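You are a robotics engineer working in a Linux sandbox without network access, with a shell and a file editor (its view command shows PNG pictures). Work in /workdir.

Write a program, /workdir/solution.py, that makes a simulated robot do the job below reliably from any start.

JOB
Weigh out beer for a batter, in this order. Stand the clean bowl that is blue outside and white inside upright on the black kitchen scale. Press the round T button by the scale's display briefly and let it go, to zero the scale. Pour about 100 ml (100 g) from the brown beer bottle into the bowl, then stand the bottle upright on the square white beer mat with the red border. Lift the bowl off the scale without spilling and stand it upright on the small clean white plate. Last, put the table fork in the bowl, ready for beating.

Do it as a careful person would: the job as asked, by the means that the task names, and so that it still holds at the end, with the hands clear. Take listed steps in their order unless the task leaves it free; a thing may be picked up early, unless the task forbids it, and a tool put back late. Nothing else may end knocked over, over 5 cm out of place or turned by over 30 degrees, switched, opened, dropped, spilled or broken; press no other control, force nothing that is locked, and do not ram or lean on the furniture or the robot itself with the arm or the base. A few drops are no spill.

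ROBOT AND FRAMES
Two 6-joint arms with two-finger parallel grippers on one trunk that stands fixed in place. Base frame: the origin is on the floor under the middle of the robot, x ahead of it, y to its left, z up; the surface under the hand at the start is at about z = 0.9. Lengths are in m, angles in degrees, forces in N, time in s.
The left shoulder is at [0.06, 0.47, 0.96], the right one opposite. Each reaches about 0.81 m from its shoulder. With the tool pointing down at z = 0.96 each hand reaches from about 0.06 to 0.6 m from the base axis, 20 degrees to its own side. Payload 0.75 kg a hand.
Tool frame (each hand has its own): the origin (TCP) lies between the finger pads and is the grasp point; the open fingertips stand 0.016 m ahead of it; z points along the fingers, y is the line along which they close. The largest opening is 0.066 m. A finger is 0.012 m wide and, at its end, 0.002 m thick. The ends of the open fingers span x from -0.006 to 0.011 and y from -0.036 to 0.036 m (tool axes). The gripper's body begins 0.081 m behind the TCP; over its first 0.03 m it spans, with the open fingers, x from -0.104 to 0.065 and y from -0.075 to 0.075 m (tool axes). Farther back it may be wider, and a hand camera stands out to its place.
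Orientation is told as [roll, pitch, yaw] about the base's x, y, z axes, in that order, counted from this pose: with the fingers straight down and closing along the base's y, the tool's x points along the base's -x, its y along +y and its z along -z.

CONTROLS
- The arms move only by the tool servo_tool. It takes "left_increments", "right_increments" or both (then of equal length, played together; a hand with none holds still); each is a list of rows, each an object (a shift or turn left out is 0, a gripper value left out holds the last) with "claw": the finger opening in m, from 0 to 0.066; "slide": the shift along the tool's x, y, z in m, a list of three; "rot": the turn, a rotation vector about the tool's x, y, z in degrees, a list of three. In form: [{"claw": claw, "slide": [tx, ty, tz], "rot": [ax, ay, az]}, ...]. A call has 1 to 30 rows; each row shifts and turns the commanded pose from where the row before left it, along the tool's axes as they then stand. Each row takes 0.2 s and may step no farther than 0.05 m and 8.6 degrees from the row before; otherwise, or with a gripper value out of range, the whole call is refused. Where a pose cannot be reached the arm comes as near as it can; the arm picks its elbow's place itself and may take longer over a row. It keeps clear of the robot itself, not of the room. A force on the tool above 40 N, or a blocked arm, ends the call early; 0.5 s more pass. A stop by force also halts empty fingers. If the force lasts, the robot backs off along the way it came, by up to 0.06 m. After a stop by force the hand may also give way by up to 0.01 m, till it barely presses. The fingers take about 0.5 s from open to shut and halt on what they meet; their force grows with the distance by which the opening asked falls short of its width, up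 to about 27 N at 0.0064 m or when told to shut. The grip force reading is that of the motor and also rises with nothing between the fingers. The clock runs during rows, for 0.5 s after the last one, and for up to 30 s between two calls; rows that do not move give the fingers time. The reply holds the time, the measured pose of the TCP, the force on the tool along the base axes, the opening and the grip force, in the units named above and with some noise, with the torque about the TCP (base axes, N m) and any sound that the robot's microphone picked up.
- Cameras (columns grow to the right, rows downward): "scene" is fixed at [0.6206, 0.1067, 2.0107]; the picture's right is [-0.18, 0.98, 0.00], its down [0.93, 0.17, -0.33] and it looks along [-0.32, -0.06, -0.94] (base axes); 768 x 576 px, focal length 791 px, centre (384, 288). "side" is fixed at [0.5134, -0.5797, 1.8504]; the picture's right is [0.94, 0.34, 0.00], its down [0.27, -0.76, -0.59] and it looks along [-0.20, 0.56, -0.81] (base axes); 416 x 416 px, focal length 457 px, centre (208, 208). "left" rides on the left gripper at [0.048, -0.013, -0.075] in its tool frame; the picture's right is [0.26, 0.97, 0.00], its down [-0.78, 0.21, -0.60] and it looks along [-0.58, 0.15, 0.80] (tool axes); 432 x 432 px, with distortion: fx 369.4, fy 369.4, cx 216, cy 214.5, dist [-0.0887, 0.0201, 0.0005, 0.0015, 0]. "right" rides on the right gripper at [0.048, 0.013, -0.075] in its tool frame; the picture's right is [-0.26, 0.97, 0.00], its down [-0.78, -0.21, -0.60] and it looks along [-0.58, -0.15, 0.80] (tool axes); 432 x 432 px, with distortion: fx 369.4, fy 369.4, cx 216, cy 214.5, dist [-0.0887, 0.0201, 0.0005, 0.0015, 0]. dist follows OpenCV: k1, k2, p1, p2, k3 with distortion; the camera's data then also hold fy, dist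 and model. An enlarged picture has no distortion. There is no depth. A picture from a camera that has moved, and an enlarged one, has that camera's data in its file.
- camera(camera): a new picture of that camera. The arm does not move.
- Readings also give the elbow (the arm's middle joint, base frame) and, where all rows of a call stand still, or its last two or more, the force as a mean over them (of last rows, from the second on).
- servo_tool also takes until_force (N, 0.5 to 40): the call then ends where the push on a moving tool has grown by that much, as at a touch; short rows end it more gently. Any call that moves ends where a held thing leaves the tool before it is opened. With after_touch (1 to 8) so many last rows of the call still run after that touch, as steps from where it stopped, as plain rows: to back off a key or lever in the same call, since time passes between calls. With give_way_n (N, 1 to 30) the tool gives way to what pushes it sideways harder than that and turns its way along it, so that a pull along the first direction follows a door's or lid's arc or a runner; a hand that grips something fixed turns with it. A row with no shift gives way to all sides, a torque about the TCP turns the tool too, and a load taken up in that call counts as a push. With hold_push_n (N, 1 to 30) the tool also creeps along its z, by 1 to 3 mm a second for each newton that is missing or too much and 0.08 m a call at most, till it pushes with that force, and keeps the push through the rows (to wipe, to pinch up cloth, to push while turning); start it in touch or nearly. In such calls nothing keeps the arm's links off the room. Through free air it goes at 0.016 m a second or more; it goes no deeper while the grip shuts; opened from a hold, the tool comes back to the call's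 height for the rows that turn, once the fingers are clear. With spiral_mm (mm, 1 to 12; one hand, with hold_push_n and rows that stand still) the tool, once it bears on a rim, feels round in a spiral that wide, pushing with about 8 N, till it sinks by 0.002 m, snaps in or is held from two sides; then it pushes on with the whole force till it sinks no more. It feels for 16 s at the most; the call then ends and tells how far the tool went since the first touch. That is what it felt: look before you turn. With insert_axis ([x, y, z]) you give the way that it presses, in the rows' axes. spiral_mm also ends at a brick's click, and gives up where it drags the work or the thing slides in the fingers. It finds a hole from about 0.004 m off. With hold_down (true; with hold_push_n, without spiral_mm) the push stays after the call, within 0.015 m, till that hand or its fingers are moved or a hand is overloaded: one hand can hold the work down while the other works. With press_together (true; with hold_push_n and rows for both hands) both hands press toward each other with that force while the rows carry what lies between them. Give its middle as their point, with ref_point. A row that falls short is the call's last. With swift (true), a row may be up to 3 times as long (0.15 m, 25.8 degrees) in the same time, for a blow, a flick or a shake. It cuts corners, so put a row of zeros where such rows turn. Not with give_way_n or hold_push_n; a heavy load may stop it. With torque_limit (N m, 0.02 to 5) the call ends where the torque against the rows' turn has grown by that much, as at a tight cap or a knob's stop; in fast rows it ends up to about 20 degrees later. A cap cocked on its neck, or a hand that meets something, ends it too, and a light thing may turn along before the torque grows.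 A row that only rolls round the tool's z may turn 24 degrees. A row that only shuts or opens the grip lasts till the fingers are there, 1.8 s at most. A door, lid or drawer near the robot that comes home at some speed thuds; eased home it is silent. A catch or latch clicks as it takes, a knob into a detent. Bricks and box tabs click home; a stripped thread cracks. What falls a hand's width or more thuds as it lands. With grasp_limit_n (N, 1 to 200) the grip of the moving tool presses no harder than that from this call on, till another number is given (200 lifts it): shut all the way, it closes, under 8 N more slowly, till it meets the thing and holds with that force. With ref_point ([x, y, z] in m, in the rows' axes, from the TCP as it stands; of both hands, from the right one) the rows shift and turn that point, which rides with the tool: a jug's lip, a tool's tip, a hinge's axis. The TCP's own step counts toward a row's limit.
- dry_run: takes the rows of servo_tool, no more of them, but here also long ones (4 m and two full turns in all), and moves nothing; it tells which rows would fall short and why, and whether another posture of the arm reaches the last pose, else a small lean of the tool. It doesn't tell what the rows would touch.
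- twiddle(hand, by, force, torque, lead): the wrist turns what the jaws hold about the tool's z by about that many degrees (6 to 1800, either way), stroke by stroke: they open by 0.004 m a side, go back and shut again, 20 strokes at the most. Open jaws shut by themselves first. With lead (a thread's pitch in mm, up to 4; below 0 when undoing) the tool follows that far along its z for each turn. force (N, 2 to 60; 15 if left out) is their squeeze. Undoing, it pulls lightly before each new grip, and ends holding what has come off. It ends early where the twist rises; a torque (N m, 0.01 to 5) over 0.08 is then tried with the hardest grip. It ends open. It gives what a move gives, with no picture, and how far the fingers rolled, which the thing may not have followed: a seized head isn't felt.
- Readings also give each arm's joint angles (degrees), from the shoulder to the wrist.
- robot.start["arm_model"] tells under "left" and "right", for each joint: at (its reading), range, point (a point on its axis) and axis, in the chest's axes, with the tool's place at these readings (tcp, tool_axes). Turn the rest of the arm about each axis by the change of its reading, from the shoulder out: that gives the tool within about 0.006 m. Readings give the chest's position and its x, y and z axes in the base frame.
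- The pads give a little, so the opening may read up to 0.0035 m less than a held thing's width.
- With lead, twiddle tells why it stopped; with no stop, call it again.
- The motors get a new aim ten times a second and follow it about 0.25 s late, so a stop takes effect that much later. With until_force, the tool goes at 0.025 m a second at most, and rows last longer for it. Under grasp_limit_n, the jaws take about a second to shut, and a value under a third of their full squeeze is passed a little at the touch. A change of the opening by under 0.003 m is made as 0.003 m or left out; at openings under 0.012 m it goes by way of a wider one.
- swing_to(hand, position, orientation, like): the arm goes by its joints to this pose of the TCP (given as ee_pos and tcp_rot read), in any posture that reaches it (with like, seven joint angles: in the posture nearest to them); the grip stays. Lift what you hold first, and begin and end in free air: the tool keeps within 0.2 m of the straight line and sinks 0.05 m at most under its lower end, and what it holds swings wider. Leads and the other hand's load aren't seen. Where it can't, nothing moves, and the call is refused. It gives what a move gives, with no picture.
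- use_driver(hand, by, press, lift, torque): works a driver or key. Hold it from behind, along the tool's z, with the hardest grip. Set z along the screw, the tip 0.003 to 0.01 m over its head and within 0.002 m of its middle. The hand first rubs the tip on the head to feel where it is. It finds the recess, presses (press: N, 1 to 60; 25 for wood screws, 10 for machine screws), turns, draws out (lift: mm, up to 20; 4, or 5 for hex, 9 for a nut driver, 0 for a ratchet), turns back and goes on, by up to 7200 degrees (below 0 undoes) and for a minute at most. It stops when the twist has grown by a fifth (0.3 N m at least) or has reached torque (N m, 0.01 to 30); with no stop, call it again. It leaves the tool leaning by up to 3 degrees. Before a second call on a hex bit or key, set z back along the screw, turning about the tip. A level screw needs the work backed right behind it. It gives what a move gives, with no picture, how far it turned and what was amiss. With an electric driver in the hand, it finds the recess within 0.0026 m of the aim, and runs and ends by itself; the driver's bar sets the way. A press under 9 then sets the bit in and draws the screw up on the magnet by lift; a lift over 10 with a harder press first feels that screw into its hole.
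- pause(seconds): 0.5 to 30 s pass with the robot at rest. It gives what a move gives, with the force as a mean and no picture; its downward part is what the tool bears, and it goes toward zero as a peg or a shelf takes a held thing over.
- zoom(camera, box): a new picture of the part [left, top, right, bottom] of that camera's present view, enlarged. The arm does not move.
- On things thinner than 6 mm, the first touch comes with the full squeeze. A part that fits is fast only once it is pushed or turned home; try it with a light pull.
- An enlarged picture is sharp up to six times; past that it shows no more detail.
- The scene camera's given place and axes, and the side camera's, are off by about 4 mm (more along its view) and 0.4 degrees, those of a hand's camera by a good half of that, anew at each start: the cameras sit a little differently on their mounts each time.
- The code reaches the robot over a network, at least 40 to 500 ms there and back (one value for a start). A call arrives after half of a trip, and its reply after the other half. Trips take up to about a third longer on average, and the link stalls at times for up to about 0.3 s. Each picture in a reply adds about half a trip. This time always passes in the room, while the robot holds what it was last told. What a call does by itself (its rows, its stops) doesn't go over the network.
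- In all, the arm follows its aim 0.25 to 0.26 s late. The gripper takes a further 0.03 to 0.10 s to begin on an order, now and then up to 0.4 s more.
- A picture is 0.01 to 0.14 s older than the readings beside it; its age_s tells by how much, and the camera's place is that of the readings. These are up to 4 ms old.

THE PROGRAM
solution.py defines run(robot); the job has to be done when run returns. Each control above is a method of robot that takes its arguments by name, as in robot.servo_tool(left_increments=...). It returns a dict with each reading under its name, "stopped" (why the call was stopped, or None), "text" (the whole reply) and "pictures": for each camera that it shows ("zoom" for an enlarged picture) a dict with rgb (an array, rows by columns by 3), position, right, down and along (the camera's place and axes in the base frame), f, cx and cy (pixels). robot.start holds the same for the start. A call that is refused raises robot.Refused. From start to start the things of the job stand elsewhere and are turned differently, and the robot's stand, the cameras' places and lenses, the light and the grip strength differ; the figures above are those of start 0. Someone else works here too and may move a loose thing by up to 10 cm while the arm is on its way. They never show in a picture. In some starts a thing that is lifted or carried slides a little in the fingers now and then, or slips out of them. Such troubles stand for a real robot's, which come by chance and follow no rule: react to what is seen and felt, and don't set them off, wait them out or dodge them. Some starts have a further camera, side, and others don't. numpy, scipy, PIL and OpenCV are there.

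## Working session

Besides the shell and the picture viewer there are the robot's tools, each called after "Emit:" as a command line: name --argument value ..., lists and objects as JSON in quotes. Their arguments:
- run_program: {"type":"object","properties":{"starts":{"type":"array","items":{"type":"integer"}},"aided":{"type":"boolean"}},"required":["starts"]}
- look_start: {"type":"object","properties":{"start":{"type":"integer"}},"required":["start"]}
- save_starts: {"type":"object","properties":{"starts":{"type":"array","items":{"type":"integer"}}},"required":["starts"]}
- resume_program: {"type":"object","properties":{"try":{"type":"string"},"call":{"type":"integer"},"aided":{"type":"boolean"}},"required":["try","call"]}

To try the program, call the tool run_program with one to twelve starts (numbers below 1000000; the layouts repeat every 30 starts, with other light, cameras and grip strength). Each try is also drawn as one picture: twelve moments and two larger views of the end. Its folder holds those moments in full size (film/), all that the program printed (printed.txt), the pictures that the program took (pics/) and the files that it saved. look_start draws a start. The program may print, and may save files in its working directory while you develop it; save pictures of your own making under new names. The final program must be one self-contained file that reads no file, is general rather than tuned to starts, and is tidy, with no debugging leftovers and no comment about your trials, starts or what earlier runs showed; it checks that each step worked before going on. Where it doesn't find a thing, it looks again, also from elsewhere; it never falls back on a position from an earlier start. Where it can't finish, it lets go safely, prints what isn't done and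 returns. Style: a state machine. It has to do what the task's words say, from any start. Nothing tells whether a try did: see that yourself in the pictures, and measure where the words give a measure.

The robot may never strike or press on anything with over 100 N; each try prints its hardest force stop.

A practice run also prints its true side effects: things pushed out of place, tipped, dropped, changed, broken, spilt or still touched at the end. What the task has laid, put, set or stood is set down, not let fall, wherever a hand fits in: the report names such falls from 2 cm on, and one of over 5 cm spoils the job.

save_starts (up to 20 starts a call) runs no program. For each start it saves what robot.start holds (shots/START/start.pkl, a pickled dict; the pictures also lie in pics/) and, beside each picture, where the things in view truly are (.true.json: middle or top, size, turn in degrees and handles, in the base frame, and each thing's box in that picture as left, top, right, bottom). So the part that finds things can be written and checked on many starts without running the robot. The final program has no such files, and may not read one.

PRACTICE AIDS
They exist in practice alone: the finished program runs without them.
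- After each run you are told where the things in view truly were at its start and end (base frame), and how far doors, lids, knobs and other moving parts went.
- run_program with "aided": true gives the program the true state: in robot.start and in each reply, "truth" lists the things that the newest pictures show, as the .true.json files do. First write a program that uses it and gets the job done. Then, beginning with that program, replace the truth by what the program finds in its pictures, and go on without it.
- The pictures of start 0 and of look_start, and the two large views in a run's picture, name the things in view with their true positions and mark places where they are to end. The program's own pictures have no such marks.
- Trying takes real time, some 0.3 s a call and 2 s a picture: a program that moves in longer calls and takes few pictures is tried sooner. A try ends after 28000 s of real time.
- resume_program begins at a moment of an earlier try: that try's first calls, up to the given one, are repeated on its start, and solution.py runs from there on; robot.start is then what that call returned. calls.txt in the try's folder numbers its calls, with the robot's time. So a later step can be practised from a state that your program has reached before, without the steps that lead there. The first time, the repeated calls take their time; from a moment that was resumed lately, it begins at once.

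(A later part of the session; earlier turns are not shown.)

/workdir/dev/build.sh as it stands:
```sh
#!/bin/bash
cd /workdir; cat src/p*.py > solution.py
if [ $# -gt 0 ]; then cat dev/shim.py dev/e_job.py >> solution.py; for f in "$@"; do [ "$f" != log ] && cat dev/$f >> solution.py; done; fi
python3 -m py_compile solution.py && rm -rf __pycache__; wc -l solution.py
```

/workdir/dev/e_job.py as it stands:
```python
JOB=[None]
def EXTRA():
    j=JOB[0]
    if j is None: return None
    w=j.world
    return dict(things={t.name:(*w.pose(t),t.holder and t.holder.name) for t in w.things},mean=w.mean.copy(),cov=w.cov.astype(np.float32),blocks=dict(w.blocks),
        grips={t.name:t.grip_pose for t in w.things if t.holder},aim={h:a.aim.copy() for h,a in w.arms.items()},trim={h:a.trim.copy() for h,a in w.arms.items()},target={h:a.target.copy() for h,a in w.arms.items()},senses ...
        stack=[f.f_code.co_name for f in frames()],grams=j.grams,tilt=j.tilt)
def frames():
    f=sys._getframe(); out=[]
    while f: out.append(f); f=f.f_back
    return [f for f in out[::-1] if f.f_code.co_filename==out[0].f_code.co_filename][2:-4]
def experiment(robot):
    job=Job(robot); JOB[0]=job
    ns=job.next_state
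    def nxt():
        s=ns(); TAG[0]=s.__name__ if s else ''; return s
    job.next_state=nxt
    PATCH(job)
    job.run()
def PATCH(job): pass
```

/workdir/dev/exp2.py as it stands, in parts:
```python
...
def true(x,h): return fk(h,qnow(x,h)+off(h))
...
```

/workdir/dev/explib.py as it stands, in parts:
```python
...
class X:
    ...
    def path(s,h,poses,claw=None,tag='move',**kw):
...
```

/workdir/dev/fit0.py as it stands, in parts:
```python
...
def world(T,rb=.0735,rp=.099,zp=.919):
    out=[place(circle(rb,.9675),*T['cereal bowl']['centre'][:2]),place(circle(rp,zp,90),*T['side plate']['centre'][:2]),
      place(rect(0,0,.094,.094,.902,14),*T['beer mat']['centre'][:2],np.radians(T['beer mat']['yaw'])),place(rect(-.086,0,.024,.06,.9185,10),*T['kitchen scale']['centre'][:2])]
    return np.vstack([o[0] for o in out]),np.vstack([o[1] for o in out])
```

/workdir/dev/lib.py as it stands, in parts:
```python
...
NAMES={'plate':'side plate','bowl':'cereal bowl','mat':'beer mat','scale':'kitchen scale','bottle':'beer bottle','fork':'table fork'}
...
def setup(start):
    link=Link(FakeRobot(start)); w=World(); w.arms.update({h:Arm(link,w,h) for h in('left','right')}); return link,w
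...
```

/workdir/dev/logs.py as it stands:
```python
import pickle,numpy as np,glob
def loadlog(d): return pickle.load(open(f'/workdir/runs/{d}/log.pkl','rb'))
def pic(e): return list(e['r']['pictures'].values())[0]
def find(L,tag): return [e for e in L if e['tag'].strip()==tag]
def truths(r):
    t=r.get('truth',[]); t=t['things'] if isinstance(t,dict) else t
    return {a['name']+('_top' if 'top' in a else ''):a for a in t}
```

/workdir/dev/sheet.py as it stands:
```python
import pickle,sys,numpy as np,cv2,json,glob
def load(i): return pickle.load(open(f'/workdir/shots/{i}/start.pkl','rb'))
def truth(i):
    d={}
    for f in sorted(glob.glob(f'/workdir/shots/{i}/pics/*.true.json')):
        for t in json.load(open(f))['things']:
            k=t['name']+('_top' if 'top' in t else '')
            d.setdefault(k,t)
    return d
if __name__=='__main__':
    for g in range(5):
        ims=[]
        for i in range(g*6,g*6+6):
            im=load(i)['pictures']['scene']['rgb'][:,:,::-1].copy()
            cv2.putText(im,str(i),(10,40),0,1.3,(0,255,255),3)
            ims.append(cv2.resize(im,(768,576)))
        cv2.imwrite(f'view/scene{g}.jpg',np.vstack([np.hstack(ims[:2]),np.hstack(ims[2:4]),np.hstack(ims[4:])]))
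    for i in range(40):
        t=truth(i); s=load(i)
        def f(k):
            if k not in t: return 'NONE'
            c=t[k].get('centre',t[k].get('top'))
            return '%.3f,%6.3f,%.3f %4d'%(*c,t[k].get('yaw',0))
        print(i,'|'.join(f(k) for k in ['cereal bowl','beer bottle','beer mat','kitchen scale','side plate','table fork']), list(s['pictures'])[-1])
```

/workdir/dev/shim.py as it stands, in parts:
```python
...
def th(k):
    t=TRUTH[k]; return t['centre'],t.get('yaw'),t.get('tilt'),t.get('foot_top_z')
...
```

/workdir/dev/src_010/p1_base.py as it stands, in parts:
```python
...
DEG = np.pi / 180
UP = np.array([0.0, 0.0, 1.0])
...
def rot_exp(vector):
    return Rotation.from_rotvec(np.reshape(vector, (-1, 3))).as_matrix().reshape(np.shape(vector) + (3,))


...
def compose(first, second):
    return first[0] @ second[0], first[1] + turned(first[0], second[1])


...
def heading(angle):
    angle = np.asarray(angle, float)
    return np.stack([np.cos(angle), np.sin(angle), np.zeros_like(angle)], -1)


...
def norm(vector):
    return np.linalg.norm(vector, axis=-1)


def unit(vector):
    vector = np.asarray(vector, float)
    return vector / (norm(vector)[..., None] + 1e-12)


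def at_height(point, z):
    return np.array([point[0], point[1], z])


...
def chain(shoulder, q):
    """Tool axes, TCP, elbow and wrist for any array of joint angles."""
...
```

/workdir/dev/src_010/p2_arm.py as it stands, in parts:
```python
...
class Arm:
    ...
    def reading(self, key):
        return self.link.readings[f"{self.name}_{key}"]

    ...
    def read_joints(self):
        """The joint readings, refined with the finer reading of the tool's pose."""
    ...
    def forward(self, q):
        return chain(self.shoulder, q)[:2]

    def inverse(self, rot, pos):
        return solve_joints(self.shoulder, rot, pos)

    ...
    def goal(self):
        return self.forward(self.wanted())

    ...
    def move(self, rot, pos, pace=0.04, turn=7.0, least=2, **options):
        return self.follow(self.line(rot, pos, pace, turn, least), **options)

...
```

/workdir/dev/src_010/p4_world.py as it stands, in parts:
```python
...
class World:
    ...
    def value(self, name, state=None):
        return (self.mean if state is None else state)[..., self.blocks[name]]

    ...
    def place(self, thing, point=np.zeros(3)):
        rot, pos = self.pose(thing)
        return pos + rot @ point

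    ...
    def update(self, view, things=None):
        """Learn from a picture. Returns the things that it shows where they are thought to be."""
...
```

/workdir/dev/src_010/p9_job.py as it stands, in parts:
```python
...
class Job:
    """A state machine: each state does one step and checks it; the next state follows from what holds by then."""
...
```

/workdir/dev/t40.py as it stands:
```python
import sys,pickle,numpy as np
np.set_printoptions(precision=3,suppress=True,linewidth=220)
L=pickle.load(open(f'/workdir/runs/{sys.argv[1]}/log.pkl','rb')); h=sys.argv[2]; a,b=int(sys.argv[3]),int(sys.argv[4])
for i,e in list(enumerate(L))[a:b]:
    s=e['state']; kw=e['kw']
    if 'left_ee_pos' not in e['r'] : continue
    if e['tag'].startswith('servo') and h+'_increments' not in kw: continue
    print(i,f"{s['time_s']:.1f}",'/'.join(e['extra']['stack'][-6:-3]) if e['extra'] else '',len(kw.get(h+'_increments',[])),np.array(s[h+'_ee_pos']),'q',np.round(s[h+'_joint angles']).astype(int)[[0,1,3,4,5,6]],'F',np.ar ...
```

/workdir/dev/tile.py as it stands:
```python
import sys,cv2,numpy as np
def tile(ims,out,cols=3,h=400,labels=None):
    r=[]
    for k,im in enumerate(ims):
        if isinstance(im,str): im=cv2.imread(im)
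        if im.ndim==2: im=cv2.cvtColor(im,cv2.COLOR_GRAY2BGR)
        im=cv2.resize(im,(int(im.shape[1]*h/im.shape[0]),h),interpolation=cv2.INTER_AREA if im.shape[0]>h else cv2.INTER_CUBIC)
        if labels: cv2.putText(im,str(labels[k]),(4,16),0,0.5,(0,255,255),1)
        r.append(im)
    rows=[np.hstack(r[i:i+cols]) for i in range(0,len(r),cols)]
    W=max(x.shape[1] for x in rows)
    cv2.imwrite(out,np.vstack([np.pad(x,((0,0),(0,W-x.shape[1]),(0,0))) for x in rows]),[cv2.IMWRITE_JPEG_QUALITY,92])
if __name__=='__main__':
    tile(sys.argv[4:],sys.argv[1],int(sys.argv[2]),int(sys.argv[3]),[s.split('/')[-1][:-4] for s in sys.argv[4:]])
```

```bash
cd /workdir; export OMP_NUM_THREADS=1 OPENBLAS_NUM_THREADS=1; cat > dev/t42.py <<'E'
import sys; sys.path.insert(0,'dev')
from lib import *
np.set_printoptions(precision=2)
rowsall=[]
for run in sys.argv[1:]:
  L=loadlog(run); link,w=setup(L[0]['r'])
  for h in('left','right'):
    arm=w.arms[h]; prev=None
    for i,e in list(enumerate(L))[1:-1]:
        if not e['tag'].startswith('servo') or h+'_increments' not in e['kw']: continue
        link.readings=e['state']; x=e['extra']; q=arm.read_joints()
        held=[k for k,v in x['things'].items() if v[2]==h]
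        pose=arm.forward(x['aim'][h]); aims=[]
        for r in e['kw'][h+'_increments']: pose=compose(pose,(rot_exp(np.array(r['rot'])*DEG),np.array(r['slide']))); aims.append(arm.inverse(*pose))
        aim=aims[-1]
        if held and held[0]!='fork' and prev is not None and aim[1]<max(a[1] for a in aims+[x['aim'][h]])-.3*DEG:
            qq=prev
            rot,pos,el,wr=chain(arm.shoulder,qq); out=heading(qq[0]); R=lambda p:(p-arm.shoulder)@out
            com=x['things'][held[0]]; 
            own=1.5*R(el)/2+1.2*(R(el)+R(wr))/2+.4*R(wr)+1.0*R(pos-.1*rot[:,2])
            rowsall.append((own+.45*R(pos),run,h,i,held[0],x['stack'][-5],qq[1]/DEG,q[1]/DEG,R(pos),R(wr),(aim-q)[1]/DEG,(x['target'][h]-q)[1]/DEG))
        prev=q
rowsall.sort(reverse=True)
for r in rowsall[:40]: print('%.3f %s %s %d %s %s q2 %.1f->%.1f r %.3f wr %.3f lag %.1f miss %.1f'%r)
E
python3 dev/t42.py 010_start17 010_start6 010_start13 010_start2 010_start10 010_start18; python3 - <<'E'
import sys; sys.path.insert(0,'dev')
from lib import *
import json
for s in range(30):
    T={}
    for f in glob.glob(f'shots/{s}/pics/*.true.json'):
        t=json.load(open(f)); t=t['things'] if isinstance(t,dict) else t
        for a in t: T[a['name']+('_top' if 'top' in a else '')]=a
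    g=lambda k:np.array(T[k].get('centre') or T[k].get('top'))[:2] if k in T else np.zeros(2)*np.nan
    d=lambda k,y:norm(g(k)-(.06,y))
    print(s,'bottle',g('beer bottle'),'%.3f'%d('beer bottle',.47),'bowl L %.2f R %.2f'%(d('cereal bowl',.47),d('cereal bowl',-.47)),'scale L %.2f R %.2f'%(d('kitchen scale',.47),d('kitchen scale',-.47)),'mat',g('beer mat'))
E
```

```text
1.849 010_start17 left 128 bottle pour q2 45.4->45.5 r 0.714 wr 0.550 lag -16.9 miss -13.4
1.848 010_start17 left 118 bottle pour q2 45.5->45.4 r 0.714 wr 0.549 lag -16.8 miss -13.3
1.847 010_start17 left 77 bottle take q2 45.4->45.3 r 0.721 wr 0.545 lag -10.5 miss -3.4
1.847 010_start17 left 108 bottle pour q2 45.4->45.5 r 0.716 wr 0.548 lag -16.8 miss -13.3
1.847 010_start17 left 78 bottle pour q2 45.3->45.3 r 0.721 wr 0.545 lag -16.7 miss -13.1
1.846 010_start17 left 98 bottle pour q2 45.4->45.4 r 0.717 wr 0.546 lag -16.8 miss -13.2
1.845 010_start17 left 88 bottle pour q2 45.3->45.4 r 0.718 wr 0.545 lag -16.7 miss -13.1
1.838 010_start17 left 76 bottle shift q2 45.6->45.4 r 0.718 wr 0.539 lag -7.1 miss -3.4
1.836 010_start6 left 137 bottle dose q2 49.4->48.7 r 0.660 wr 0.566 lag -4.3 miss -0.2
1.833 010_start6 left 93 bottle dose q2 47.8->47.9 r 0.673 wr 0.560 lag -2.6 miss 0.2
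1.831 010_start6 left 140 bottle pour q2 48.7->33.1 r 0.663 wr 0.562 lag -4.1 miss -0.1
1.754 010_start6 right 39 bowl shift q2 41.6->41.7 r 0.642 wr 0.543 lag -1.5 miss -0.1
1.754 010_start6 right 40 bowl stand q2 41.7->13.6 r 0.642 wr 0.543 lag -3.2 miss -0.0
1.707 010_start6 left 75 bottle shift q2 39.4->35.8 r 0.659 wr 0.507 lag -4.0 miss -0.4
1.691 010_start6 left 76 bottle take q2 35.8->35.5 r 0.659 wr 0.508 lag -4.1 miss -0.1
1.687 010_start6 left 77 bottle pour q2 35.5->33.2 r 0.658 wr 0.507 lag -4.2 miss -0.2
1.676 010_start6 left 144 bottle stand q2 33.1->3.2 r 0.667 wr 0.503 lag -2.3 miss 0.0
1.665 010_start13 left 36 bowl carry_bowl q2 34.7->34.7 r 0.621 wr 0.518 lag -1.6 miss -0.0
1.664 010_start2 right 41 bowl stand q2 35.0->4.4 r 0.615 wr 0.521 lag -2.4 miss 0.5
1.664 010_start2 right 40 bowl shift q2 35.6->35.0 r 0.612 wr 0.520 lag -3.7 miss 0.0
1.593 010_start17 right 37 bowl shift q2 31.6->31.2 r 0.582 wr 0.506 lag -2.7 miss -0.1
1.592 010_start17 right 39 bowl stand q2 31.1->16.2 r 0.583 wr 0.506 lag -3.3 miss -0.4
1.592 010_start13 left 70 bottle shift q2 35.4->30.9 r 0.592 wr 0.486 lag -3.6 miss 0.3
1.575 010_start18 left 40 bowl carry_bowl q2 30.5->30.5 r 0.574 wr 0.503 lag -1.4 miss 0.1
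1.570 010_start10 left 63 bowl carry_bowl q2 30.6->30.6 r 0.567 wr 0.504 lag -1.4 miss 0.0
1.567 010_start13 left 71 bottle pour q2 30.9->17.9 r 0.592 wr 0.485 lag -3.3 miss 0.2
1.565 010_start13 left 133 bottle dose q2 34.8->34.6 r 0.533 wr 0.508 lag -3.6 miss 0.1
1.565 010_start10 left 61 bowl stand q2 30.4->31.0 r 0.565 wr 0.502 lag -3.5 miss -0.6
1.561 010_start13 left 87 bottle dose q2 33.8->33.8 r 0.546 wr 0.500 lag -1.5 miss 0.5
1.561 010_start13 left 136 bottle pour q2 34.6->17.5 r 0.535 wr 0.504 lag -3.0 miss 0.5
1.497 010_start2 left 139 bottle dose q2 28.5->28.4 r 0.549 wr 0.474 lag -3.4 miss 0.4
1.494 010_start2 left 142 bottle pour q2 28.4->14.1 r 0.551 wr 0.471 lag -3.3 miss 0.4
1.492 010_start2 left 77 bottle shift q2 28.0->24.0 r 0.600 wr 0.440 lag -3.9 miss -0.8
1.472 010_start2 left 78 bottle take q2 24.0->23.1 r 0.601 wr 0.442 lag -3.9 miss 0.0
1.463 010_start2 left 79 bottle pour q2 23.1->14.3 r 0.599 wr 0.440 lag -3.6 miss 0.1
1.432 010_start10 left 95 bottle shift q2 26.1->21.6 r 0.563 wr 0.430 lag -3.5 miss -0.3
1.429 010_start18 left 134 bottle dose q2 26.7->26.7 r 0.502 wr 0.465 lag -3.1 miss 0.2
1.427 010_start18 left 90 bottle dose q2 25.9->26.0 r 0.517 wr 0.457 lag -0.9 miss 0.7
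1.426 010_start10 right 193 bowl stand q2 23.7->1.2 r 0.502 wr 0.475 lag -2.3 miss 0.3
1.426 010_start18 left 137 bottle pour q2 26.7->11.3 r 0.506 wr 0.461 lag -3.0 miss 0.1
0 bottle [0.522 0.165] 0.554 bowl L 0.38 R 0.73 scale L 0.62 R 0.55 mat [0.339 0.39 ]
1 bottle [0.546 0.179] 0.566 bowl L 0.37 R 0.71 scale L 0.62 R 0.55 mat [0.315 0.352]
2 bottle [0.529 0.074] 0.614 bowl L 0.42 R 0.67 scale L 0.66 R 0.52 mat [0.315 0.349]
3 bottle [0.553 0.131] 0.598 bowl L 0.47 R 0.69 scale L nan R nan mat [0.345 0.339]
4 bottle [0.548 0.025] 0.660 bowl L 0.50 R 0.62 scale L 0.70 R 0.48 mat [0.284 0.337]
5 bottle [0.528 0.179] 0.551 bowl L 0.45 R 0.72 scale L 0.62 R 0.55 mat [0.282 0.311]
6 bottle [0.611 0.083] 0.673 bowl L 0.50 R 0.69 scale L 0.76 R 0.56 mat [0.4   0.323]
7 bottle [0.564 0.201] 0.571 bowl L 0.44 R 0.76 scale L 0.61 R 0.62 mat [0.346 0.431]
8 bottle [0.548 0.127] 0.596 bowl L 0.45 R 0.67 scale L 0.66 R 0.52 mat [0.376 0.291]
9 bottle [0.497 0.123] 0.558 bowl L 0.41 R 0.70 scale L 0.62 R 0.55 mat [0.372 0.38 ]
10 bottle [0.548 0.138] 0.590 bowl L 0.41 R 0.69 scale L 0.62 R 0.55 mat [0.267 0.392]
11 bottle [0.455 0.165] 0.499 bowl L 0.41 R 0.68 scale L 0.62 R 0.55 mat [0.29  0.372]
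12 bottle [0.541 0.054] 0.636 bowl L 0.47 R 0.57 scale L 0.70 R 0.48 mat [0.314 0.204]
13 bottle [0.576 0.124] 0.621 bowl L 0.51 R 0.69 scale L 0.66 R 0.52 mat [0.298 0.368]
14 bottle [0.546 0.011] 0.668 bowl L 0.48 R 0.61 scale L 0.70 R 0.48 mat [0.289 0.311]
15 bottle [0.544 0.113] 0.601 bowl L 0.48 R 0.70 scale L 0.62 R 0.55 mat [0.364 0.324]
16 bottle [0.511 0.233] 0.509 bowl L 0.37 R 0.74 scale L 0.58 R 0.59 mat [0.353 0.409]
17 bottle [0.616 0.005] 0.725 bowl L 0.54 R 0.64 scale L 0.76 R 0.56 mat [0.43  0.276]
18 bottle [0.522 0.137] 0.570 bowl L 0.45 R 0.68 scale L 0.62 R 0.55 mat [0.33  0.288]
19 bottle [0.517 0.16 ] 0.552 bowl L 0.42 R 0.70 scale L 0.62 R 0.55 mat [0.372 0.328]
20 bottle [0.583 0.125] 0.627 bowl L 0.46 R 0.73 scale L 0.65 R 0.59 mat [0.334 0.398]
21 bottle [0.553 0.159] 0.583 bowl L 0.47 R 0.72 scale L 0.65 R 0.59 mat [0.343 0.337]
22 bottle [0.515 0.154] 0.554 bowl L 0.39 R 0.72 scale L 0.62 R 0.55 mat [0.312 0.404]
23 bottle [0.513 0.133] 0.565 bowl L 0.40 R 0.68 scale L 0.66 R 0.52 mat [0.357 0.334]
24 bottle [0.491 0.098] 0.569 bowl L 0.37 R 0.73 scale L 0.62 R 0.55 mat [0.345 0.442]
25 bottle [0.506 0.132] 0.560 bowl L 0.40 R 0.68 scale L 0.62 R 0.55 mat [0.308 0.36 ]
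26 bottle [0.51  0.134] 0.562 bowl L 0.46 R 0.67 scale L 0.66 R 0.52 mat [0.313 0.279]
27 bottle [0.535 0.126] 0.586 bowl L 0.40 R 0.73 scale L 0.62 R 0.55 mat [0.345 0.428]
28 bottle [0.576 0.174] 0.595 bowl L 0.47 R 0.73 scale L 0.62 R 0.55 mat [0.319 0.424]
29 bottle [0.479 0.105] 0.556 bowl L 0.44 R 0.64 scale L 0.66 R 0.52 mat [0.272 0.308]
```

```bash
cd /workdir; export OMP_NUM_THREADS=1 OPENBLAS_NUM_THREADS=1; cat dev/inhand.py; python3 - <<'E'
import sys; sys.path.insert(0,'dev')
from lib import *
L=loadlog('010_start17')
print(truths(L[0]['r'])['beer bottle'])
E
for r in 010_start13 010_start18; do python3 dev/t40.py $r right 150 215 | grep -v -e fork | head -32; done; cat runs/010_start18/printed.txt | head
```

```text
from show import *
H={'bowl':.034,'bottle':.1035,'fork':.007}
def inhand(run,n,step=3):
    L=loadlog(run); link,w=setup(L[0]['r']); k=0; last=None
    for i,e in enumerate(L[:-1]):
        x=e['extra']
        if not x or n not in x['things'] or NAMES[n] not in truths(e['r']) or e['r'].get('pictures'): continue
        R,p,h=x['things'][n]
        nxt=L[i+1]['extra']['things'].get(n,(0,0,None))[2]
        if not h and not nxt: continue
        h=h or nxt
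        if 'left_ee_pos' not in e['r']: continue
        k+=1
        if 'dose' in x['stack'] and k%8: continue
        a=truths(e['r'])[NAMES[n]]; link.readings={**link.readings,**e['state']}; w.mean,w.blocks=x['mean'],x['blocks']
        Rh,ph=w.arms[h].pose(); 
        print(i,e['state']['time_s'],'/'.join(x['stack'][-5:-2]),h[0],'true',((a['centre']-ph)@Rh*1000).round(),'est',((p+R[:,2]*H[n]-ph)@Rh*1000).round(),'tilt',a['tilt'],round(np.degrees(np.arccos(R[2,2]))),'z',a['foot_top_z'][0],'w',e['state'][h+'_width'],'sag',round((w.arms[h].forward(L[i+1]['extra']['aim'][h])[1][2]-w.arms[h].read_pose()[1][2])*1000),e['r'].get('heard',''))
inhand(sys.argv[1],sys.argv[2])
{'name': 'beer bottle', 'centre': [0.616, 0.005, 1.004], 'size': [0.059, 0.059, 0.207], 'yaw': 120.0, 'tilt': 0, 'foot_top_z': [0.9, 1.107]}
155 229.6 bowl_to_plate/carry_bowl/travel 14 [ 0.343 -0.104  1.042] q [ 59  15  74 -15  84 -32] F [10.7 18.3  3.9] w 0.066  
159 239.3 carry_bowl/take/settle 2 [ 0.342 -0.105  1.044] q [ 59  15  74 -15  84 -32] F [-0.3 -1.8 -8.5] w 0.066  
160 241.8 take/go/move 9 [ 0.36  -0.103  0.978] q [ 57  18  82 -16  72 -31] F [0.7 3.2 7.1] w 0.066  
161 243.0 bowl_to_plate/carry_bowl/take 1 [ 0.36  -0.104  0.977] q [ 57  18  83 -16  72 -31] F [1.5 3.6 6.7] w 0.0099  
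162 244.6 take/shift/move 5 [ 0.36  -0.104  1.022] q [ 57  18  74 -15  82 -34] F [  0.9   1.4 -13.2] w 0.0105  
163 245.7 carry_bowl/take/settle 2 [ 0.36  -0.102  1.028] q [ 57  18  74 -16  81 -33] F [ 6.4  9.2 -6.5] w 0.0105  
164 248.7 carry_bowl/stand/travel 12 [ 0.364 -0.256  1.018] q [ 45   0 100 -18  77 -13] F [11.6 13.3  0.9] w 0.006  
166 250.4 carry_bowl/stand/move 3 [ 0.364 -0.255  0.992] q [ 45   1 104 -19  72 -11] F [1.2 1.3 5.1] w 0.0033  
167 251.4 carry_bowl/stand/settle 2 [ 0.363 -0.256  0.987] q [ 44   1 105 -18  72 -13] F [-1.3  0.8  4.6] w 0.003  
169 253.9 attempt/recover/let_go 2 [ 0.364 -0.258  0.987] q [ 44   1 105 -18  72 -13] F [-0.3  1.2  4.6] w 0.0657  
170 255.5 back_off/shift/move 5 [ 0.349 -0.25   1.044] q [ 47  -2  97 -18  83 -13] F [ 2.  -0.3 -8.8] w 0.0657  
178 271.4 recover/park/travel 26 [ 0.196 -0.719  1.202] q [-60  -7  70  -3 118  -2] F [ 1.5 -0.1 -9.6] w 0.0657  
188 281.7 take/go/move 7 [ 0.283 -0.337  0.956] q [ 33 -14 126  -2  70 112] F [11.5  9.2  1.5] w 0.0657  
191 285.5 take/go/move 5 [ 0.282 -0.336  0.921] q [ 33 -11 130  -2  62 113] F [0.8 0.7 5.8] w 0.0267  
193 288.2 take/shift/move 5 [ 0.281 -0.337  0.967] q [ 33 -15 124  -2  73 112] F [  1.4   1.1 -10.6] w 0.0075  
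202 301.0 back_off/shift/move 6 [ 0.431 -0.311  1.046] q [ 37   9  86 -28  89  97] F [-0.3 -1.8 -8.8] w 0.0267  
157 261.5 bowl_to_plate/carry_bowl/travel 17 [ 0.336 -0.072  1.045] q [ 59  16  73  -9  78 -44] F [ -6.6 -11.5  -3.7] w 0.0658  
161 273.9 carry_bowl/take/settle 2 [ 0.339 -0.07   1.044] q [ 59  16  72  -9  78 -44] F [ -8.9 -14.7  -6.3] w 0.0658  
162 275.1 carry_bowl/take/settle 2 [ 0.336 -0.07   1.039] q [ 59  16  73  -9  78 -44] F [10.8 17.5  4.7] w 0.0658  
163 276.4 carry_bowl/take/settle 2 [ 0.337 -0.072  1.043] q [ 59  16  73  -9  78 -44] F [ 0.3  2.3 -8.1] w 0.0658  
164 279.0 take/go/move 9 [ 0.356 -0.067  0.981] q [ 57  20  80  -9  68 -44] F [0.5 1.1 5.8] w 0.0658  
165 280.2 carry_bowl/take/settle 2 [ 0.356 -0.067  0.975] q [ 57  20  80  -9  67 -44] F [1.2 0.8 5.2] w 0.0658  
166 281.6 bowl_to_plate/carry_bowl/take 1 [ 0.355 -0.066  0.973] q [ 57  20  80 -10  67 -44] F [-2.7 -4.4  1.3] w 0.0101  
167 283.5 take/shift/move 5 [ 0.352 -0.064  1.025] q [ 58  19  72  -9  76 -46] F [-1.2 -1.9 -5.5] w 0.0042  
168 286.1 carry_bowl/stand/travel 12 [ 0.359 -0.141  1.062] q [ 52   9  80 -11  80 -36] F [-4.9 -5.1 -5.7] w 0.0 stopped in row 6 ( 
170 288.9 attempt/recover/let_go 2 [ 0.359 -0.141  1.062] q [ 52   9  80 -11  80 -36] F [-4.1 -4.6 -4.5] w 0.0661  
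178 302.8 attempt/recover/park 0 [ 0.36  -0.14   1.063] q [ 52   9  80 -11  80 -36] F [-0.4  0.1 -1.1] w 0.0661  
179 309.6 recover/park/travel 30 [ 0.215 -0.72   1.199] q [-59  -8  72   1 114   0] F [ 2.5 -4.3 -3.9] w 0.0661  
180 310.9 recover/park/travel 2 [ 0.208 -0.719  1.202] q [-60  -8  71   2 115   1] F [-0.6  0.3 -8.6] w 0.0661  
188 322.7 bowl_to_plate/carry_bowl/travel 30 [ 0.377 -0.224  1.069] q [ 40  -1  91  -4  76 -54] F [1.  0.6 4.7] w 0.0661  
189 325.4 bowl_to_plate/carry_bowl/travel 9 [ 0.31  -0.138  1.049] q [ 55   0  94  -5  70 -62] F [1.  0.8 6.7] w 0.0661  
194 337.9 carry_bowl/take/settle 2 [ 0.309 -0.139  1.045] q [ 56   0  94  -5  70 -62] F [-2.3 -4.1 -0.3] w 0.0661  
195 339.1 carry_bowl/take/settle 2 [ 0.308 -0.138  1.043] q [ 56   1  94  -5  70 -62] F [-1.7 -4.4  0.8] w 0.0661  
196 340.4 carry_bowl/take/settle 2 [ 0.31  -0.137  1.045] q [ 56   1  93  -5  70 -62] F [ -7.4 -11.1  -4.4] w 0.0661  
197 343.0 take/go/move 9 [ 0.328 -0.129  0.979] q [ 54   6 100  -6  58 -62] F [0.2 1.1 5.9] w 0.0661  
198 344.2 carry_bowl/take/settle 2 [ 0.325 -0.128  0.975] q [ 54   6 100  -5  58 -62] F [1.2 0.4 3. ] w 0.0661  
199 345.6 bowl_to_plate/carry_bowl/take 1 [ 0.324 -0.129  0.974] q [ 54   6 100  -5  58 -61] F [-2.  -5.7  1.5] w 0.0104  
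200 347.4 take/shift/move 5 [ 0.324 -0.126  1.016] q [ 54   6  93  -5  68 -63] F [  2.6   2.2 -12.5] w 0.0101  
201 348.9 carry_bowl/take/settle 3 [ 0.326 -0.129  1.026] q [ 54   4  93  -5  68 -63] F [ 7.5 12.  -5.2] w 0.0101  
202 351.7 carry_bowl/stand/travel 10 [ 0.349 -0.243  1.014] q [ 42  -7 108  -8  65 -51] F [11.4 11.2 -1.2] w 0.0101  
204 354.0 carry_bowl/stand/move 4 [ 0.347 -0.245  0.988] q [ 42  -6 113  -8  59 -50] F [ 0.2 -0.2  2.3] w 0.0101  
205 356.6 carry_bowl/stand/move 9 [ 0.35  -0.244  0.964] q [ 42  -5 116  -8  54 -50] F [-0.3  0.1  8.5] w 0.0101  
206 357.8 bowl_to_plate/carry_bowl/stand 2 [ 0.35  -0.245  0.965] q [ 42  -5 116  -8  54 -50] F [-4.  -3.9 -4.4] w 0.0101  
207 359.4 carry_bowl/stand/let_go 2 [ 0.351 -0.245  0.965] q [ 41  -5 116  -8  54 -50] F [-2.4 -3.3 -2.5] w 0.0661  
208 361.3 back_off/shift/move 5 [ 0.336 -0.247  1.021] q [ 43 -10 110  -8  65 -50] F [ 3.6  1.5 -8.2] w 0.0661  
209 368.2 carry_bowl/park/travel 30 [ 0.229 -0.714  1.193] q [-56  -8  73   1 113  -1] F [ -4.1   8.  -10.8] w 0.0661  
210 369.8 carry_bowl/park/travel 4 [ 0.208 -0.722  1.202] q [-60  -8  71   2 115   1] F [ -3.7   7.8 -10.6] w 0.0661  
```

View /workdir/runs/010_start18/film.png

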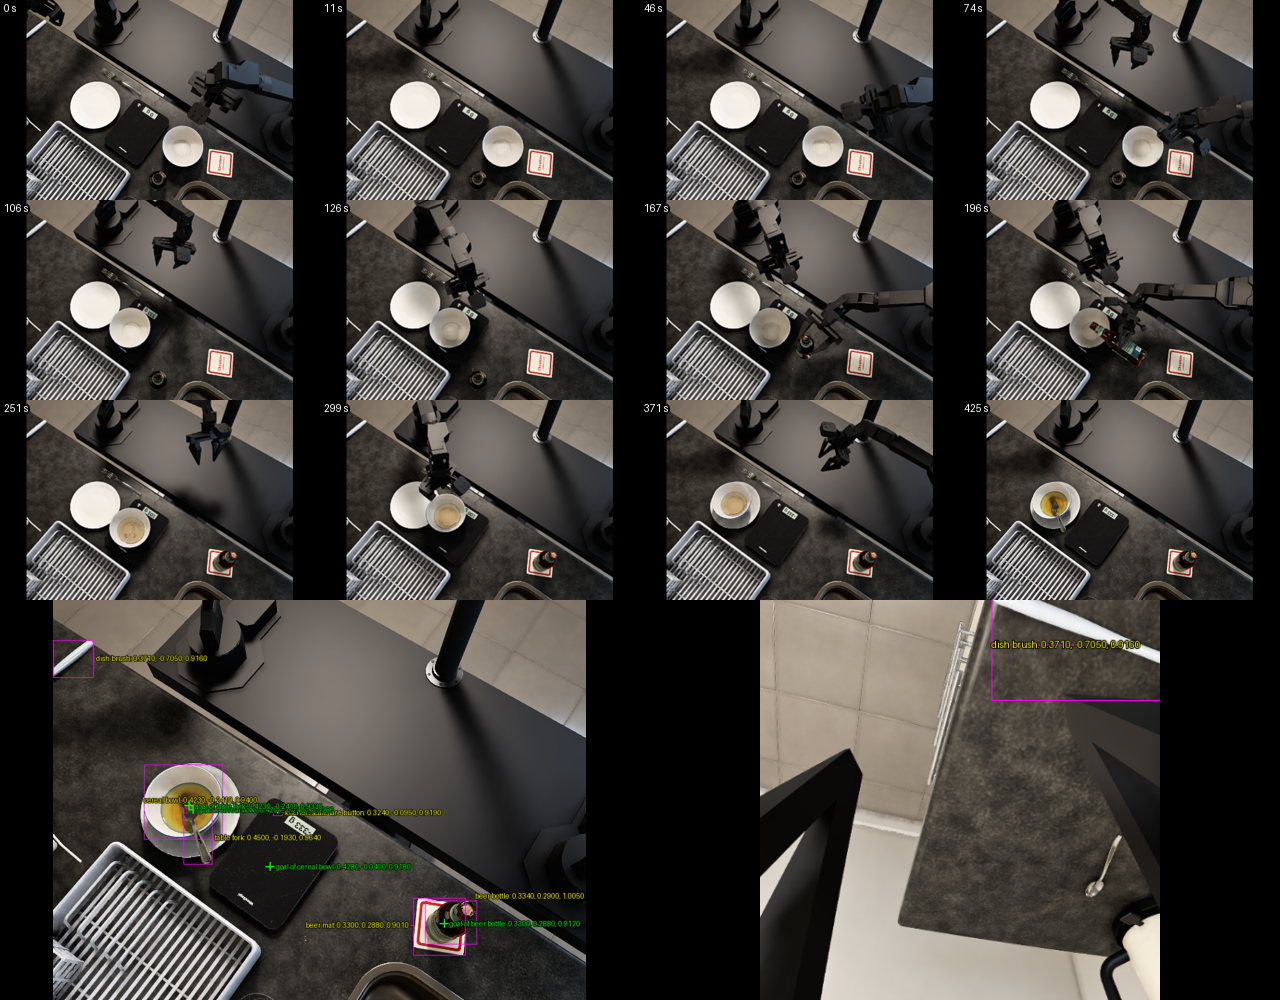

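```bash
cd /workdir; export OMP_NUM_THREADS=1 OPENBLAS_NUM_THREADS=1; for r in 010_start13 010_start18 010_start2 010_start10 010_start6; do echo $r; python3 dev/inhand.py $r bowl | cut -c1-200 | awk '$2>200'; done; cat runs/010_start18/calls.txt | sed -n 165,172p; ls runs/010_start18 runs/010_start18/film
```

```text
010_start13
161 243.0 carry_bowl/take/grip r true [  2. -61.  41.] est [ -1. -61.  41.] tilt 0 0 z 0.918 w 0.0099 sag 4 
162 244.6 shift/move/follow r true [  2. -55.  49.] est [ -1. -51.  84.] tilt 10 0 z 0.938 w 0.0105 sag 33 
163 245.7 take/settle/follow r true [  1. -55.  48.] est [  1. -59.  47.] tilt 9 1 z 0.947 w 0.0105 sag 32 
164 248.7 stand/travel/follow r true [  6. -37.  78.] est [-166.   25.    8.] tilt 22 0 z 0.885 w 0.006 sag 17 
166 250.4 stand/move/follow r true [  6. -55.  64.] est [ -1. -68.  15.] tilt 4 1 z 0.902 w 0.0033 sag 3 
167 251.4 stand/settle/follow r true [  5. -58.  61.] est [ -1. -63.  36.] tilt 2 1 z 0.904 w 0.003 sag 1 
168 252.4 recover/let_go/grip r true [  5. -58.  61.] est [ -1. -61.  40.] tilt 2 0 z 0.904 w 0.003 sag 2 
010_start18
166 281.6 carry_bowl/take/grip r true [ -2. -65.  39.] est [  1. -62.  38.] tilt 0 0 z 0.918 w 0.0101 sag 3 
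167 283.5 shift/move/follow r true [ -1. -46.  78.] est [  4. -50.  88.] tilt 17 0 z 0.897 w 0.0042 sag 28 
168 286.1 stand/travel/follow r true [-51.   2. 113.] est [-94. -44.  72.] tilt 0 0 z 0.918 w 0.0 sag 0 
169 287.3 recover/let_go/grip r true [-51.   3. 113.] est [  1. -62.  38.] tilt 0 0 z 0.918 w 0.0 sag 0 
199 345.6 carry_bowl/take/grip r true [ -3. -66.  38.] est [  0. -63.  38.] tilt 0 0 z 0.918 w 0.0104 sag 3 
200 347.4 shift/move/follow r true [ -4. -62.  45.] est [  2. -52.  77.] tilt 8 0 z 0.939 w 0.0101 sag 29 
201 348.9 take/settle/follow r true [ -4. -63.  46.] est [ -3. -58.  49.] tilt 7 1 z 0.952 w 0.0101 sag 25 
202 351.7 stand/travel/follow r true [ -4. -62.  46.] est [-142.  -54.   23.] tilt 7 0 z 0.94 w 0.0101 sag 16 
204 354.0 stand/move/follow r true [ -5. -62.  46.] est [ -2. -70.  14.] tilt 6 0 z 0.915 w 0.0101 sag 2 
205 356.6 stand/move/follow r true [ -5. -65.  41.] est [  1. -65.  14.] tilt 1 1 z 0.905 w 0.0101 sag -2 
206 357.8 carry_bowl/stand/relax r true [ -5. -65.  42.] est [ -0. -62.  38.] tilt 1 1 z 0.905 w 0.0101 sag 8 
207 359.4 stand/let_go/grip r true [ -4. -63.  42.] est [  0. -61.  38.] tilt 0 1 z 0.906 w 0.0661 sag 8 
010_start2
170 256.8 carry_bowl/take/grip r true [  7. -62.  39.] est [  1. -60.  39.] tilt 1 0 z 0.917 w 0.0103 sag 2 
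171 258.4 shift/move/follow r true [  7. -61.  42.] est [ -0. -53.  84.] tilt 4 0 z 0.956 w 0.0103 sag 30 
172 259.4 take/settle/follow r true [  8. -60.  42.] est [  2. -56.  46.] tilt 3 1 z 0.964 w 0.0103 sag 29 
173 262.4 stand/travel/follow r true [  8. -61.  43.] est [-200.  -27.   15.] tilt 3 1 z 0.949 w 0.0103 sag 15 
175 263.8 stand/move/follow r true [  7. -62.  42.] est [  0. -68.  11.] tilt 4 0 z 0.919 w 0.0103 sag 5 
176 266.2 stand/move/follow r true [  9. -62.  40.] est [  2. -65.  20.] tilt 1 1 z 0.905 w 0.0103 sag -2 
177 267.2 carry_bowl/stand/relax r true [  9. -63.  40.] est [  1. -62.  39.] tilt 1 1 z 0.905 w 0.0103 sag 8 
178 268.5 stand/let_go/grip r true [  8. -62.  41.] est [  1. -61.  39.] tilt 0 1 z 0.906 w 0.0657 sag 8 
010_start10
190 298.9 carry_bowl/take/grip r true [  3. -58.  39.] est [ -1. -61.  40.] tilt 0 0 z 0.918 w 0.0106 sag 2 
191 300.5 shift/move/follow r true [  4. -56.  43.] est [ -1. -52.  81.] tilt 5 0 z 0.948 w 0.0106 sag 33 
192 301.6 take/settle/follow r true [  3. -57.  43.] est [ -0. -58.  46.] tilt 4 1 z 0.956 w 0.0106 sag 35 
193 304.9 stand/travel/follow r true [  7. -56.  43.] est [-192.  -20.   23.] tilt 4 0 z 0.949 w 0.0106 sag 16 
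194 306.0 stand/settle/follow r true [  7. -56.  43.] est [ -2. -61.  37.] tilt 4 1 z 0.946 w 0.0106 sag 5 
196 307.9 stand/move/follow r true [  7. -56.  44.] est [ -1. -69.  11.] tilt 4 0 z 0.915 w 0.0106 sag 3 
197 310.3 stand/move/follow r true [  7. -58.  40.] est [ -1. -66.  20.] tilt 0 0 z 0.906 w 0.0106 sag -3 
198 311.6 carry_bowl/stand/relax r true [  7. -59.  40.] est [ -3. -62.  40.] tilt 0 0 z 0.906 w 0.0106 sag 9 
199 313.1 stand/let_go/grip r true [  7. -58.  40.] est [ -1. -61.  40.] tilt 0 0 z 0.906 w 0.0659 sag 8 
010_start6
165 329.8 carry_bowl/take/grip r true [  2. -61.  39.] est [ -1. -59.  39.] tilt 0 0 z 0.918 w 0.01 sag 3 
166 331.8 shift/move/follow r true [  3. -59.  44.] est [ -0. -53.  83.] tilt 7 0 z 0.948 w 0.01 sag 36 
167 333.2 take/settle/follow r true [  4. -59.  44.] est [ -1. -59.  44.] tilt 6 1 z 0.954 w 0.01 sag 33 
168 336.6 stand/travel/follow r true [  5. -58.  45.] est [-202.  -25.   18.] tilt 5 0 z 0.944 w 0.01 sag 21 
170 339.3 stand/move/follow r true [  4. -57.  44.] est [ -3. -70.  15.] tilt 5 0 z 0.919 w 0.01 sag 5 
171 342.1 stand/move/follow r true [  5. -60.  40.] est [  1. -67.  17.] tilt 1 1 z 0.906 w 0.0098 sag 0 
172 343.6 carry_bowl/stand/relax r true [  5. -60.  40.] est [ -1. -61.  39.] tilt 1 1 z 0.906 w 0.0098 sag 10 
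173 345.6 stand/let_go/grip r true [  5. -59.  41.] est [ -1. -61.  39.] tilt 0 1 z 0.906 w 0.066 sag 10 
165 280.2 s servo_tool
166 281.6 s servo_tool
167 283.5 s servo_tool
168 286.1 s servo_tool
169 287.3 s servo_tool
170 288.9 s servo_tool
171 289.2 s zoom
172 290.0 s zoom
runs/010_start18:
calls.txt
film
film.png
log.pkl
out.txt
pics
printed.txt
solution.py
start.pkl

runs/010_start18/film:
00_0s.png
01_11s.png
02_46s.png
03_74s.png
04_106s.png
05_126s.png
06_167s.png
07_196s.png
08_251s.png
09_299s.png
10_371s.png
11_425s.png
```

```bash
cd /workdir; export OMP_NUM_THREADS=1 OPENBLAS_NUM_THREADS=1; cat > dev/moved.py <<'E'
import sys; sys.path.insert(0,'/workdir/dev')
from lib import *
for run in sys.argv[1:]:
    L=loadlog(run); last={}
    for i,e in enumerate(L):
        x=e['extra']; T=truths(e['r'])
        for n,N in NAMES.items():
            if N not in T: continue
            c=np.array(T[N]['centre']); held=any(l['extra'] and l['extra']['things'].get(n,(0,0,None))[2] for l in L[max(last.get(n,(0,0,0))[1]-1,0):i+2])
            if n in last and norm(c-last[n][0])>.004 and not held:
                s=e['state']; print(run,n,'calls',last[n][1],i,'t',last[n][2],s['time_s'],last[n][0],'->',c,'%.3f'%norm(c-last[n][0]),'/'.join(x['stack'][-7:-3]),'hands %.2f %.2f'%tuple(norm(s[h+'_ee_pos']-last[n][0]) for h in('left','right')))
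            last[n]=c,i,e['state']['time_s']
E
python3 dev/moved.py 010_start{13,2,6,10,17,18} 009_start{3,6,7,8,9,10,11,12,13,14,15,16}; python3 dev/t40.py 010_start10 left 20 66; sed -n 1,30p dev/show.py
```

```text
010_start10 bowl calls 24 25 t 54.2 62.5 [0.337 0.165 0.934] -> [0.377 0.12  0.934] 0.060 run/bowl_to_scale/carry_bowl/travel hands 0.13 0.93
010_start10 bowl calls 25 26 t 62.5 64.6 [0.377 0.12  0.934] -> [0.382 0.115 0.934] 0.007 run/bowl_to_scale/carry_bowl/travel hands 0.17 0.89
21 54.2 calibrate/watch/travel 27 [0.334 0.175 1.161] q [ 42   6  63  10 102 -58] F [-6.9  8.  -7.1] w 0.0659  
25 62.5 bowl_to_scale/carry_bowl/travel 30 [0.265 0.192 1.044] q [ 51 -16 113   6  61 104] F [10.2 -9.   4.2] w 0.0659  
26 64.6 bowl_to_scale/carry_bowl/travel 7 [0.257 0.198 1.029] q [ 51 -19 119   6  56 122] F [ 8.1 -8.7  3.7] w 0.0659  
31 75.2 attempt/recover/let_go 2 [0.256 0.198 1.029] q [ 52 -19 119   6  56 122] F [ 5.6 -5.3  0.2] w 0.0659  
32 76.9 back_off/shift/move 5 [0.245 0.218 1.086] q [ 50 -24 112   6  68 122] F [ 1.1 -3.2 -8.3] w 0.0659  
39 85.6 recover/park/travel 23 [0.21  0.721 1.205] q [-60  -8  71   1 114  -1] F [ -4.   -9.8 -14.1] w 0.0659  
49 103.4 bowl_to_scale/carry_bowl/travel 30 [0.422 0.348 1.077] q [ 16  -5  94   5  78 -81] F [ 1.1 -0.1  6. ] w 0.0659  
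50 107.0 bowl_to_scale/carry_bowl/travel 15 [0.337 0.183 1.03 ] q [  43   -3  102    6   64 -110] F [ 1.3 -0.4  5.4] w 0.0659  
53 115.5 take/go/move 2 [0.335 0.184 1.028] q [  43   -4  102    6   64 -110] F [12.4 -9.5  3.3] w 0.0659  
54 116.6 carry_bowl/take/settle 2 [0.334 0.183 1.032] q [  44   -4  102    6   65 -109] F [ 1.6  0.7 -8. ] w 0.0659  
55 117.7 carry_bowl/take/settle 2 [0.335 0.182 1.031] q [  43   -4  102    6   64 -110] F [-4.5  1.5 -0.3] w 0.0659  
56 120.2 take/go/move 9 [0.345 0.166 0.962] q [  44    3  108    7   52 -110] F [-0.7  0.6  5.6] w 0.0659  
57 121.4 bowl_to_scale/carry_bowl/take 1 [0.344 0.165 0.961] q [  44    3  108    7   52 -110] F [1.5 0.1 6.7] w 0.0112  
58 123.1 take/shift/move 5 [0.344 0.166 1.009] q [  45    1  101    6   62 -108] F [  2.1  -0.9 -12.6] w 0.0109  
59 126.6 carry_bowl/stand/travel 14 [0.388 0.01  1.03 ] q [ 53  30  54   4  78 -98] F [-8.4 11.6 -5.9] w 0.0109  
61 128.7 carry_bowl/stand/move 4 [0.387 0.009 0.995] q [ 53  31  59   4  72 -99] F [ 17.2 -23.6   2. ] w 0.0109  
62 131.2 carry_bowl/stand/move 9 [0.388 0.008 0.978] q [ 53  31  63   4  68 -99] F [ 1.7 -1.7 11.1] w 0.0109  
63 132.2 bowl_to_scale/carry_bowl/stand 2 [0.388 0.008 0.978] q [ 53  31  63   4  68 -99] F [ 4.2 -5.4  3.9] w 0.0109  
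64 133.7 carry_bowl/stand/let_go 2 [0.388 0.008 0.979] q [ 53  31  63   4  68 -99] F [-4.   4.9 -2.7] w 0.0659  
65 135.6 back_off/shift/move 6 [0.38  0.021 1.033] q [ 53  27  59   4  76 -99] F [ 1.7 -2.2 -7.6] w 0.0659  
"""show.py RUN i,j,k cols height : pictures of these log entries with the outlines as estimated after them"""
from lib import *
CL=dict(plate=Plate,bowl=Bowl,mat=Mat,scale=Scale,bottle=Bottle,fork=Fork)
def restore(L,i,after=True):
    link,w=setup(L[0]['r']); x=L[i+after]['extra']; link.readings={**link.readings,**L[i]['state']}
    w.mean,w.cov,w.blocks=x['mean'].copy(),x['cov'].astype(float),dict(x['blocks'])
    for n,(R,p,h) in x['things'].items():
        t=CL[n](); w.things.append(t)
        if h: t.holder=w.arms[h]; t.grip_pose=x['grips'][n]
    for h,a in w.arms.items(): a.aim,a.trim=x['aim'][h],x['trim'][h]; a.target=x['target'][h] if 'target' in x else a.aim-a.trim
    return link,w
def thing(w,n): return next(t for t in w.things if t.name==n)
if __name__=='__main__':
    L=loadlog(sys.argv[1]); ims=[]; idx=eval('list('+sys.argv[2]+')') if ',' in sys.argv[2] or 'range' in sys.argv[2] else [int(sys.argv[2])]
    idx=[i for i in idx if L[i]['r'].get('pictures')]
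    for i in idx:
        link,w=restore(L,i); v=View(L[i]['kw']['camera'],pic(L[i]),w.arms); v.pose=w.camera_pose(v)
        ims.append(draw(w,v,2,[t for t in w.things if t.has_edges]) if len(sys.argv)<6 else pic(L[i])['rgb'][:,:,::-1].copy())
    tile(ims,'view/a.jpg',int(sys.argv[3]),int(sys.argv[4]),[f"{i} {L[i]['tag']}" for i in idx])
```

```bash
cd /workdir; cat >> dev/e_job.py <<'E'
def restore_job(job,run,call,**flags):
    L=pickle.load(open(f'/workdir/runs/{run}/log.pkl','rb')); x,y=L[call+1]['extra'],L[call]['extra']; w=job.world
    w.mean,w.cov,w.blocks=x['mean'].copy(),x['cov'].astype(float),dict(x['blocks'])
    for n,(R,p,h) in x['things'].items():
        t=getattr(job,n); w.things.append(t)
        if h: t.holder=w.arms[h]; t.grip_pose=x['grips'][n]; t.last_stand=w.value(n)[:3].copy()
    for h,a in w.arms.items(): a.aim,a.trim,a.target,a.senses,a.lost_aim=x['aim'][h],y['trim'][h],y['target'][h],y['senses'][h],False
    job.planner.back=max(w.place(job.scale)[0]+0.125,w.place(job.bottle)[0]+0.05)
    job.surveyed=job.calibrated=True; job.grams=x['grams']; job.__dict__.update(flags)
E
cat > dev/e_drag.py <<'E'
def experiment(robot):
    job=Job(robot); JOB[0]=job; restore_job(job,'010_start17',75,zeroed=True)
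    arm=job.world.arms['left']; rot,pos=arm.goal(); inward=unit(at_height(arm.shoulder-pos,0))
    def show(tag):
        q=arm.read_joints(); r,p,el,wr=chain(arm.shoulder,q); out=heading(q[0]); R=lambda p:(p-arm.shoulder)@out
        own=1.5*R(el)/2+1.2*(R(el)+R(wr))/2+.4*R(wr)+1.0*R(p-.1*r[:,2])
        print(tag,'proxy %.3f'%(own+.45*R(p)),'q2 %.1f'%(q[1]/DEG),'lag %.1f'%((arm.aim-q)[1]/DEG),'miss %.1f'%((arm.target-q)[1]/DEG),'z %.3f'%p[2],arm.reading('contact_force'),th('beer bottle'))
    for k in range(8):
        print(arm.move(rot,pos+.012*k*inward+.003*UP,pace=.008,burden=.42)); show(f'drawn {k}')
        print(arm.move(rot,pos+.012*k*inward+.04*UP,pace=.015)); show('   lift')
        print(arm.move(rot,pos+.012*k*inward+.003*UP,pace=.012)); show('   down')
E
dev/build.sh e_drag.py
```

```text
2021 solution.py
```

Emit:
resume_program --try "010_start17" --call 75 --aided true

```text
start 17: the program ran to its end; ended at 205 s after 25 calls; force stops 0; side effects: beer is still touched; beer does not stay where it was left; picture: runs/011_start17/film.png
truly, at the start (base frame, m): cereal bowl middle [0.412, 0.066, 0.934], turned -178.0 degrees; kitchen scale pan top [0.528, -0.14, 0.918], turned -90.0 degrees; kitchen scale tare button middle [0.424, -0.195, 0.919], slid to -0.0 (shut 0.0, open 0.002); beer bottle middle [0.616, 0.005, 1.004], turned 120.0 degrees; beer mat middle [0.43, 0.276, 0.901], turned -96.0 degrees; side plate top [0.52, -0.34, 0.906], turned -90.0 degrees; table fork middle [0.367, -0.469, 0.907], turned 89.0 degrees; sink plug middle [0.465, 0.58, 0.913], turned -90.0 degrees; kitchen scale middle [0.51, -0.14, 0.909], turned -90.0 degrees; spoon middle [0.475, 0.75, 0.909], turned -78.0 degrees; side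 plate middle [0.52, -0.34, 0.91], turned -90.0 degrees; dishwasher power button middle [0.357, -0.248, 0.771], slid to -0.0 (shut 0.0, open 0.002); dishwasher program dial middle [0.348, -0.308, 0.777], turned to 0.0 degrees (shut 0.0, open 240.0)
truly, at the end (base frame, m): cereal bowl middle [0.531, -0.137, 0.952], turned 152.0 degrees; kitchen scale pan top [0.528, -0.14, 0.918], turned -90.0 degrees; kitchen scale tare button middle [0.424, -0.195, 0.919], slid to -0.0 (shut 0.0, open 0.002); beer bottle middle [0.55, 0.059, 1.01], turned 121.0 degrees; beer mat middle [0.43, 0.276, 0.901], turned -96.0 degrees; side plate top [0.52, -0.34, 0.906], turned -90.0 degrees; table fork middle [0.367, -0.469, 0.907], turned 89.0 degrees; kitchen scale middle [0.51, -0.14, 0.909], turned -90.0 degrees; patterned tumbler middle [0.752, 0.009, 0.946], turned -78.0 degrees; tall glass middle [0.81, 0.075, 0.964], turned -82.0 degrees; onion scrap middle [0.71, 0.195, 0.751], turned -90.0 degrees; dish drainer middle [0.798, -0.227, 0.95], turned -90.0 degrees; side plate middle [0.52, -0.34, 0.91], turned -90.0 degrees; dish brush middle [0.471, -0.805, 0.916], turned 0.0 degrees
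truly, parts that move: kitchen scale tare button slides from 0 (shut) to 2 (open) mm: -0 at the start, -0 to -0 on the way, -0 at the end; dishwasher power button slides from 0 (shut) to 2 (open) mm: -0 at the start, -0 to -0 on the way, -0 at the end; dishwasher program dial turns from 0 (shut) to 240 (open) degrees: 0 at the start, 0 to 0 on the way, 0 at the end
```

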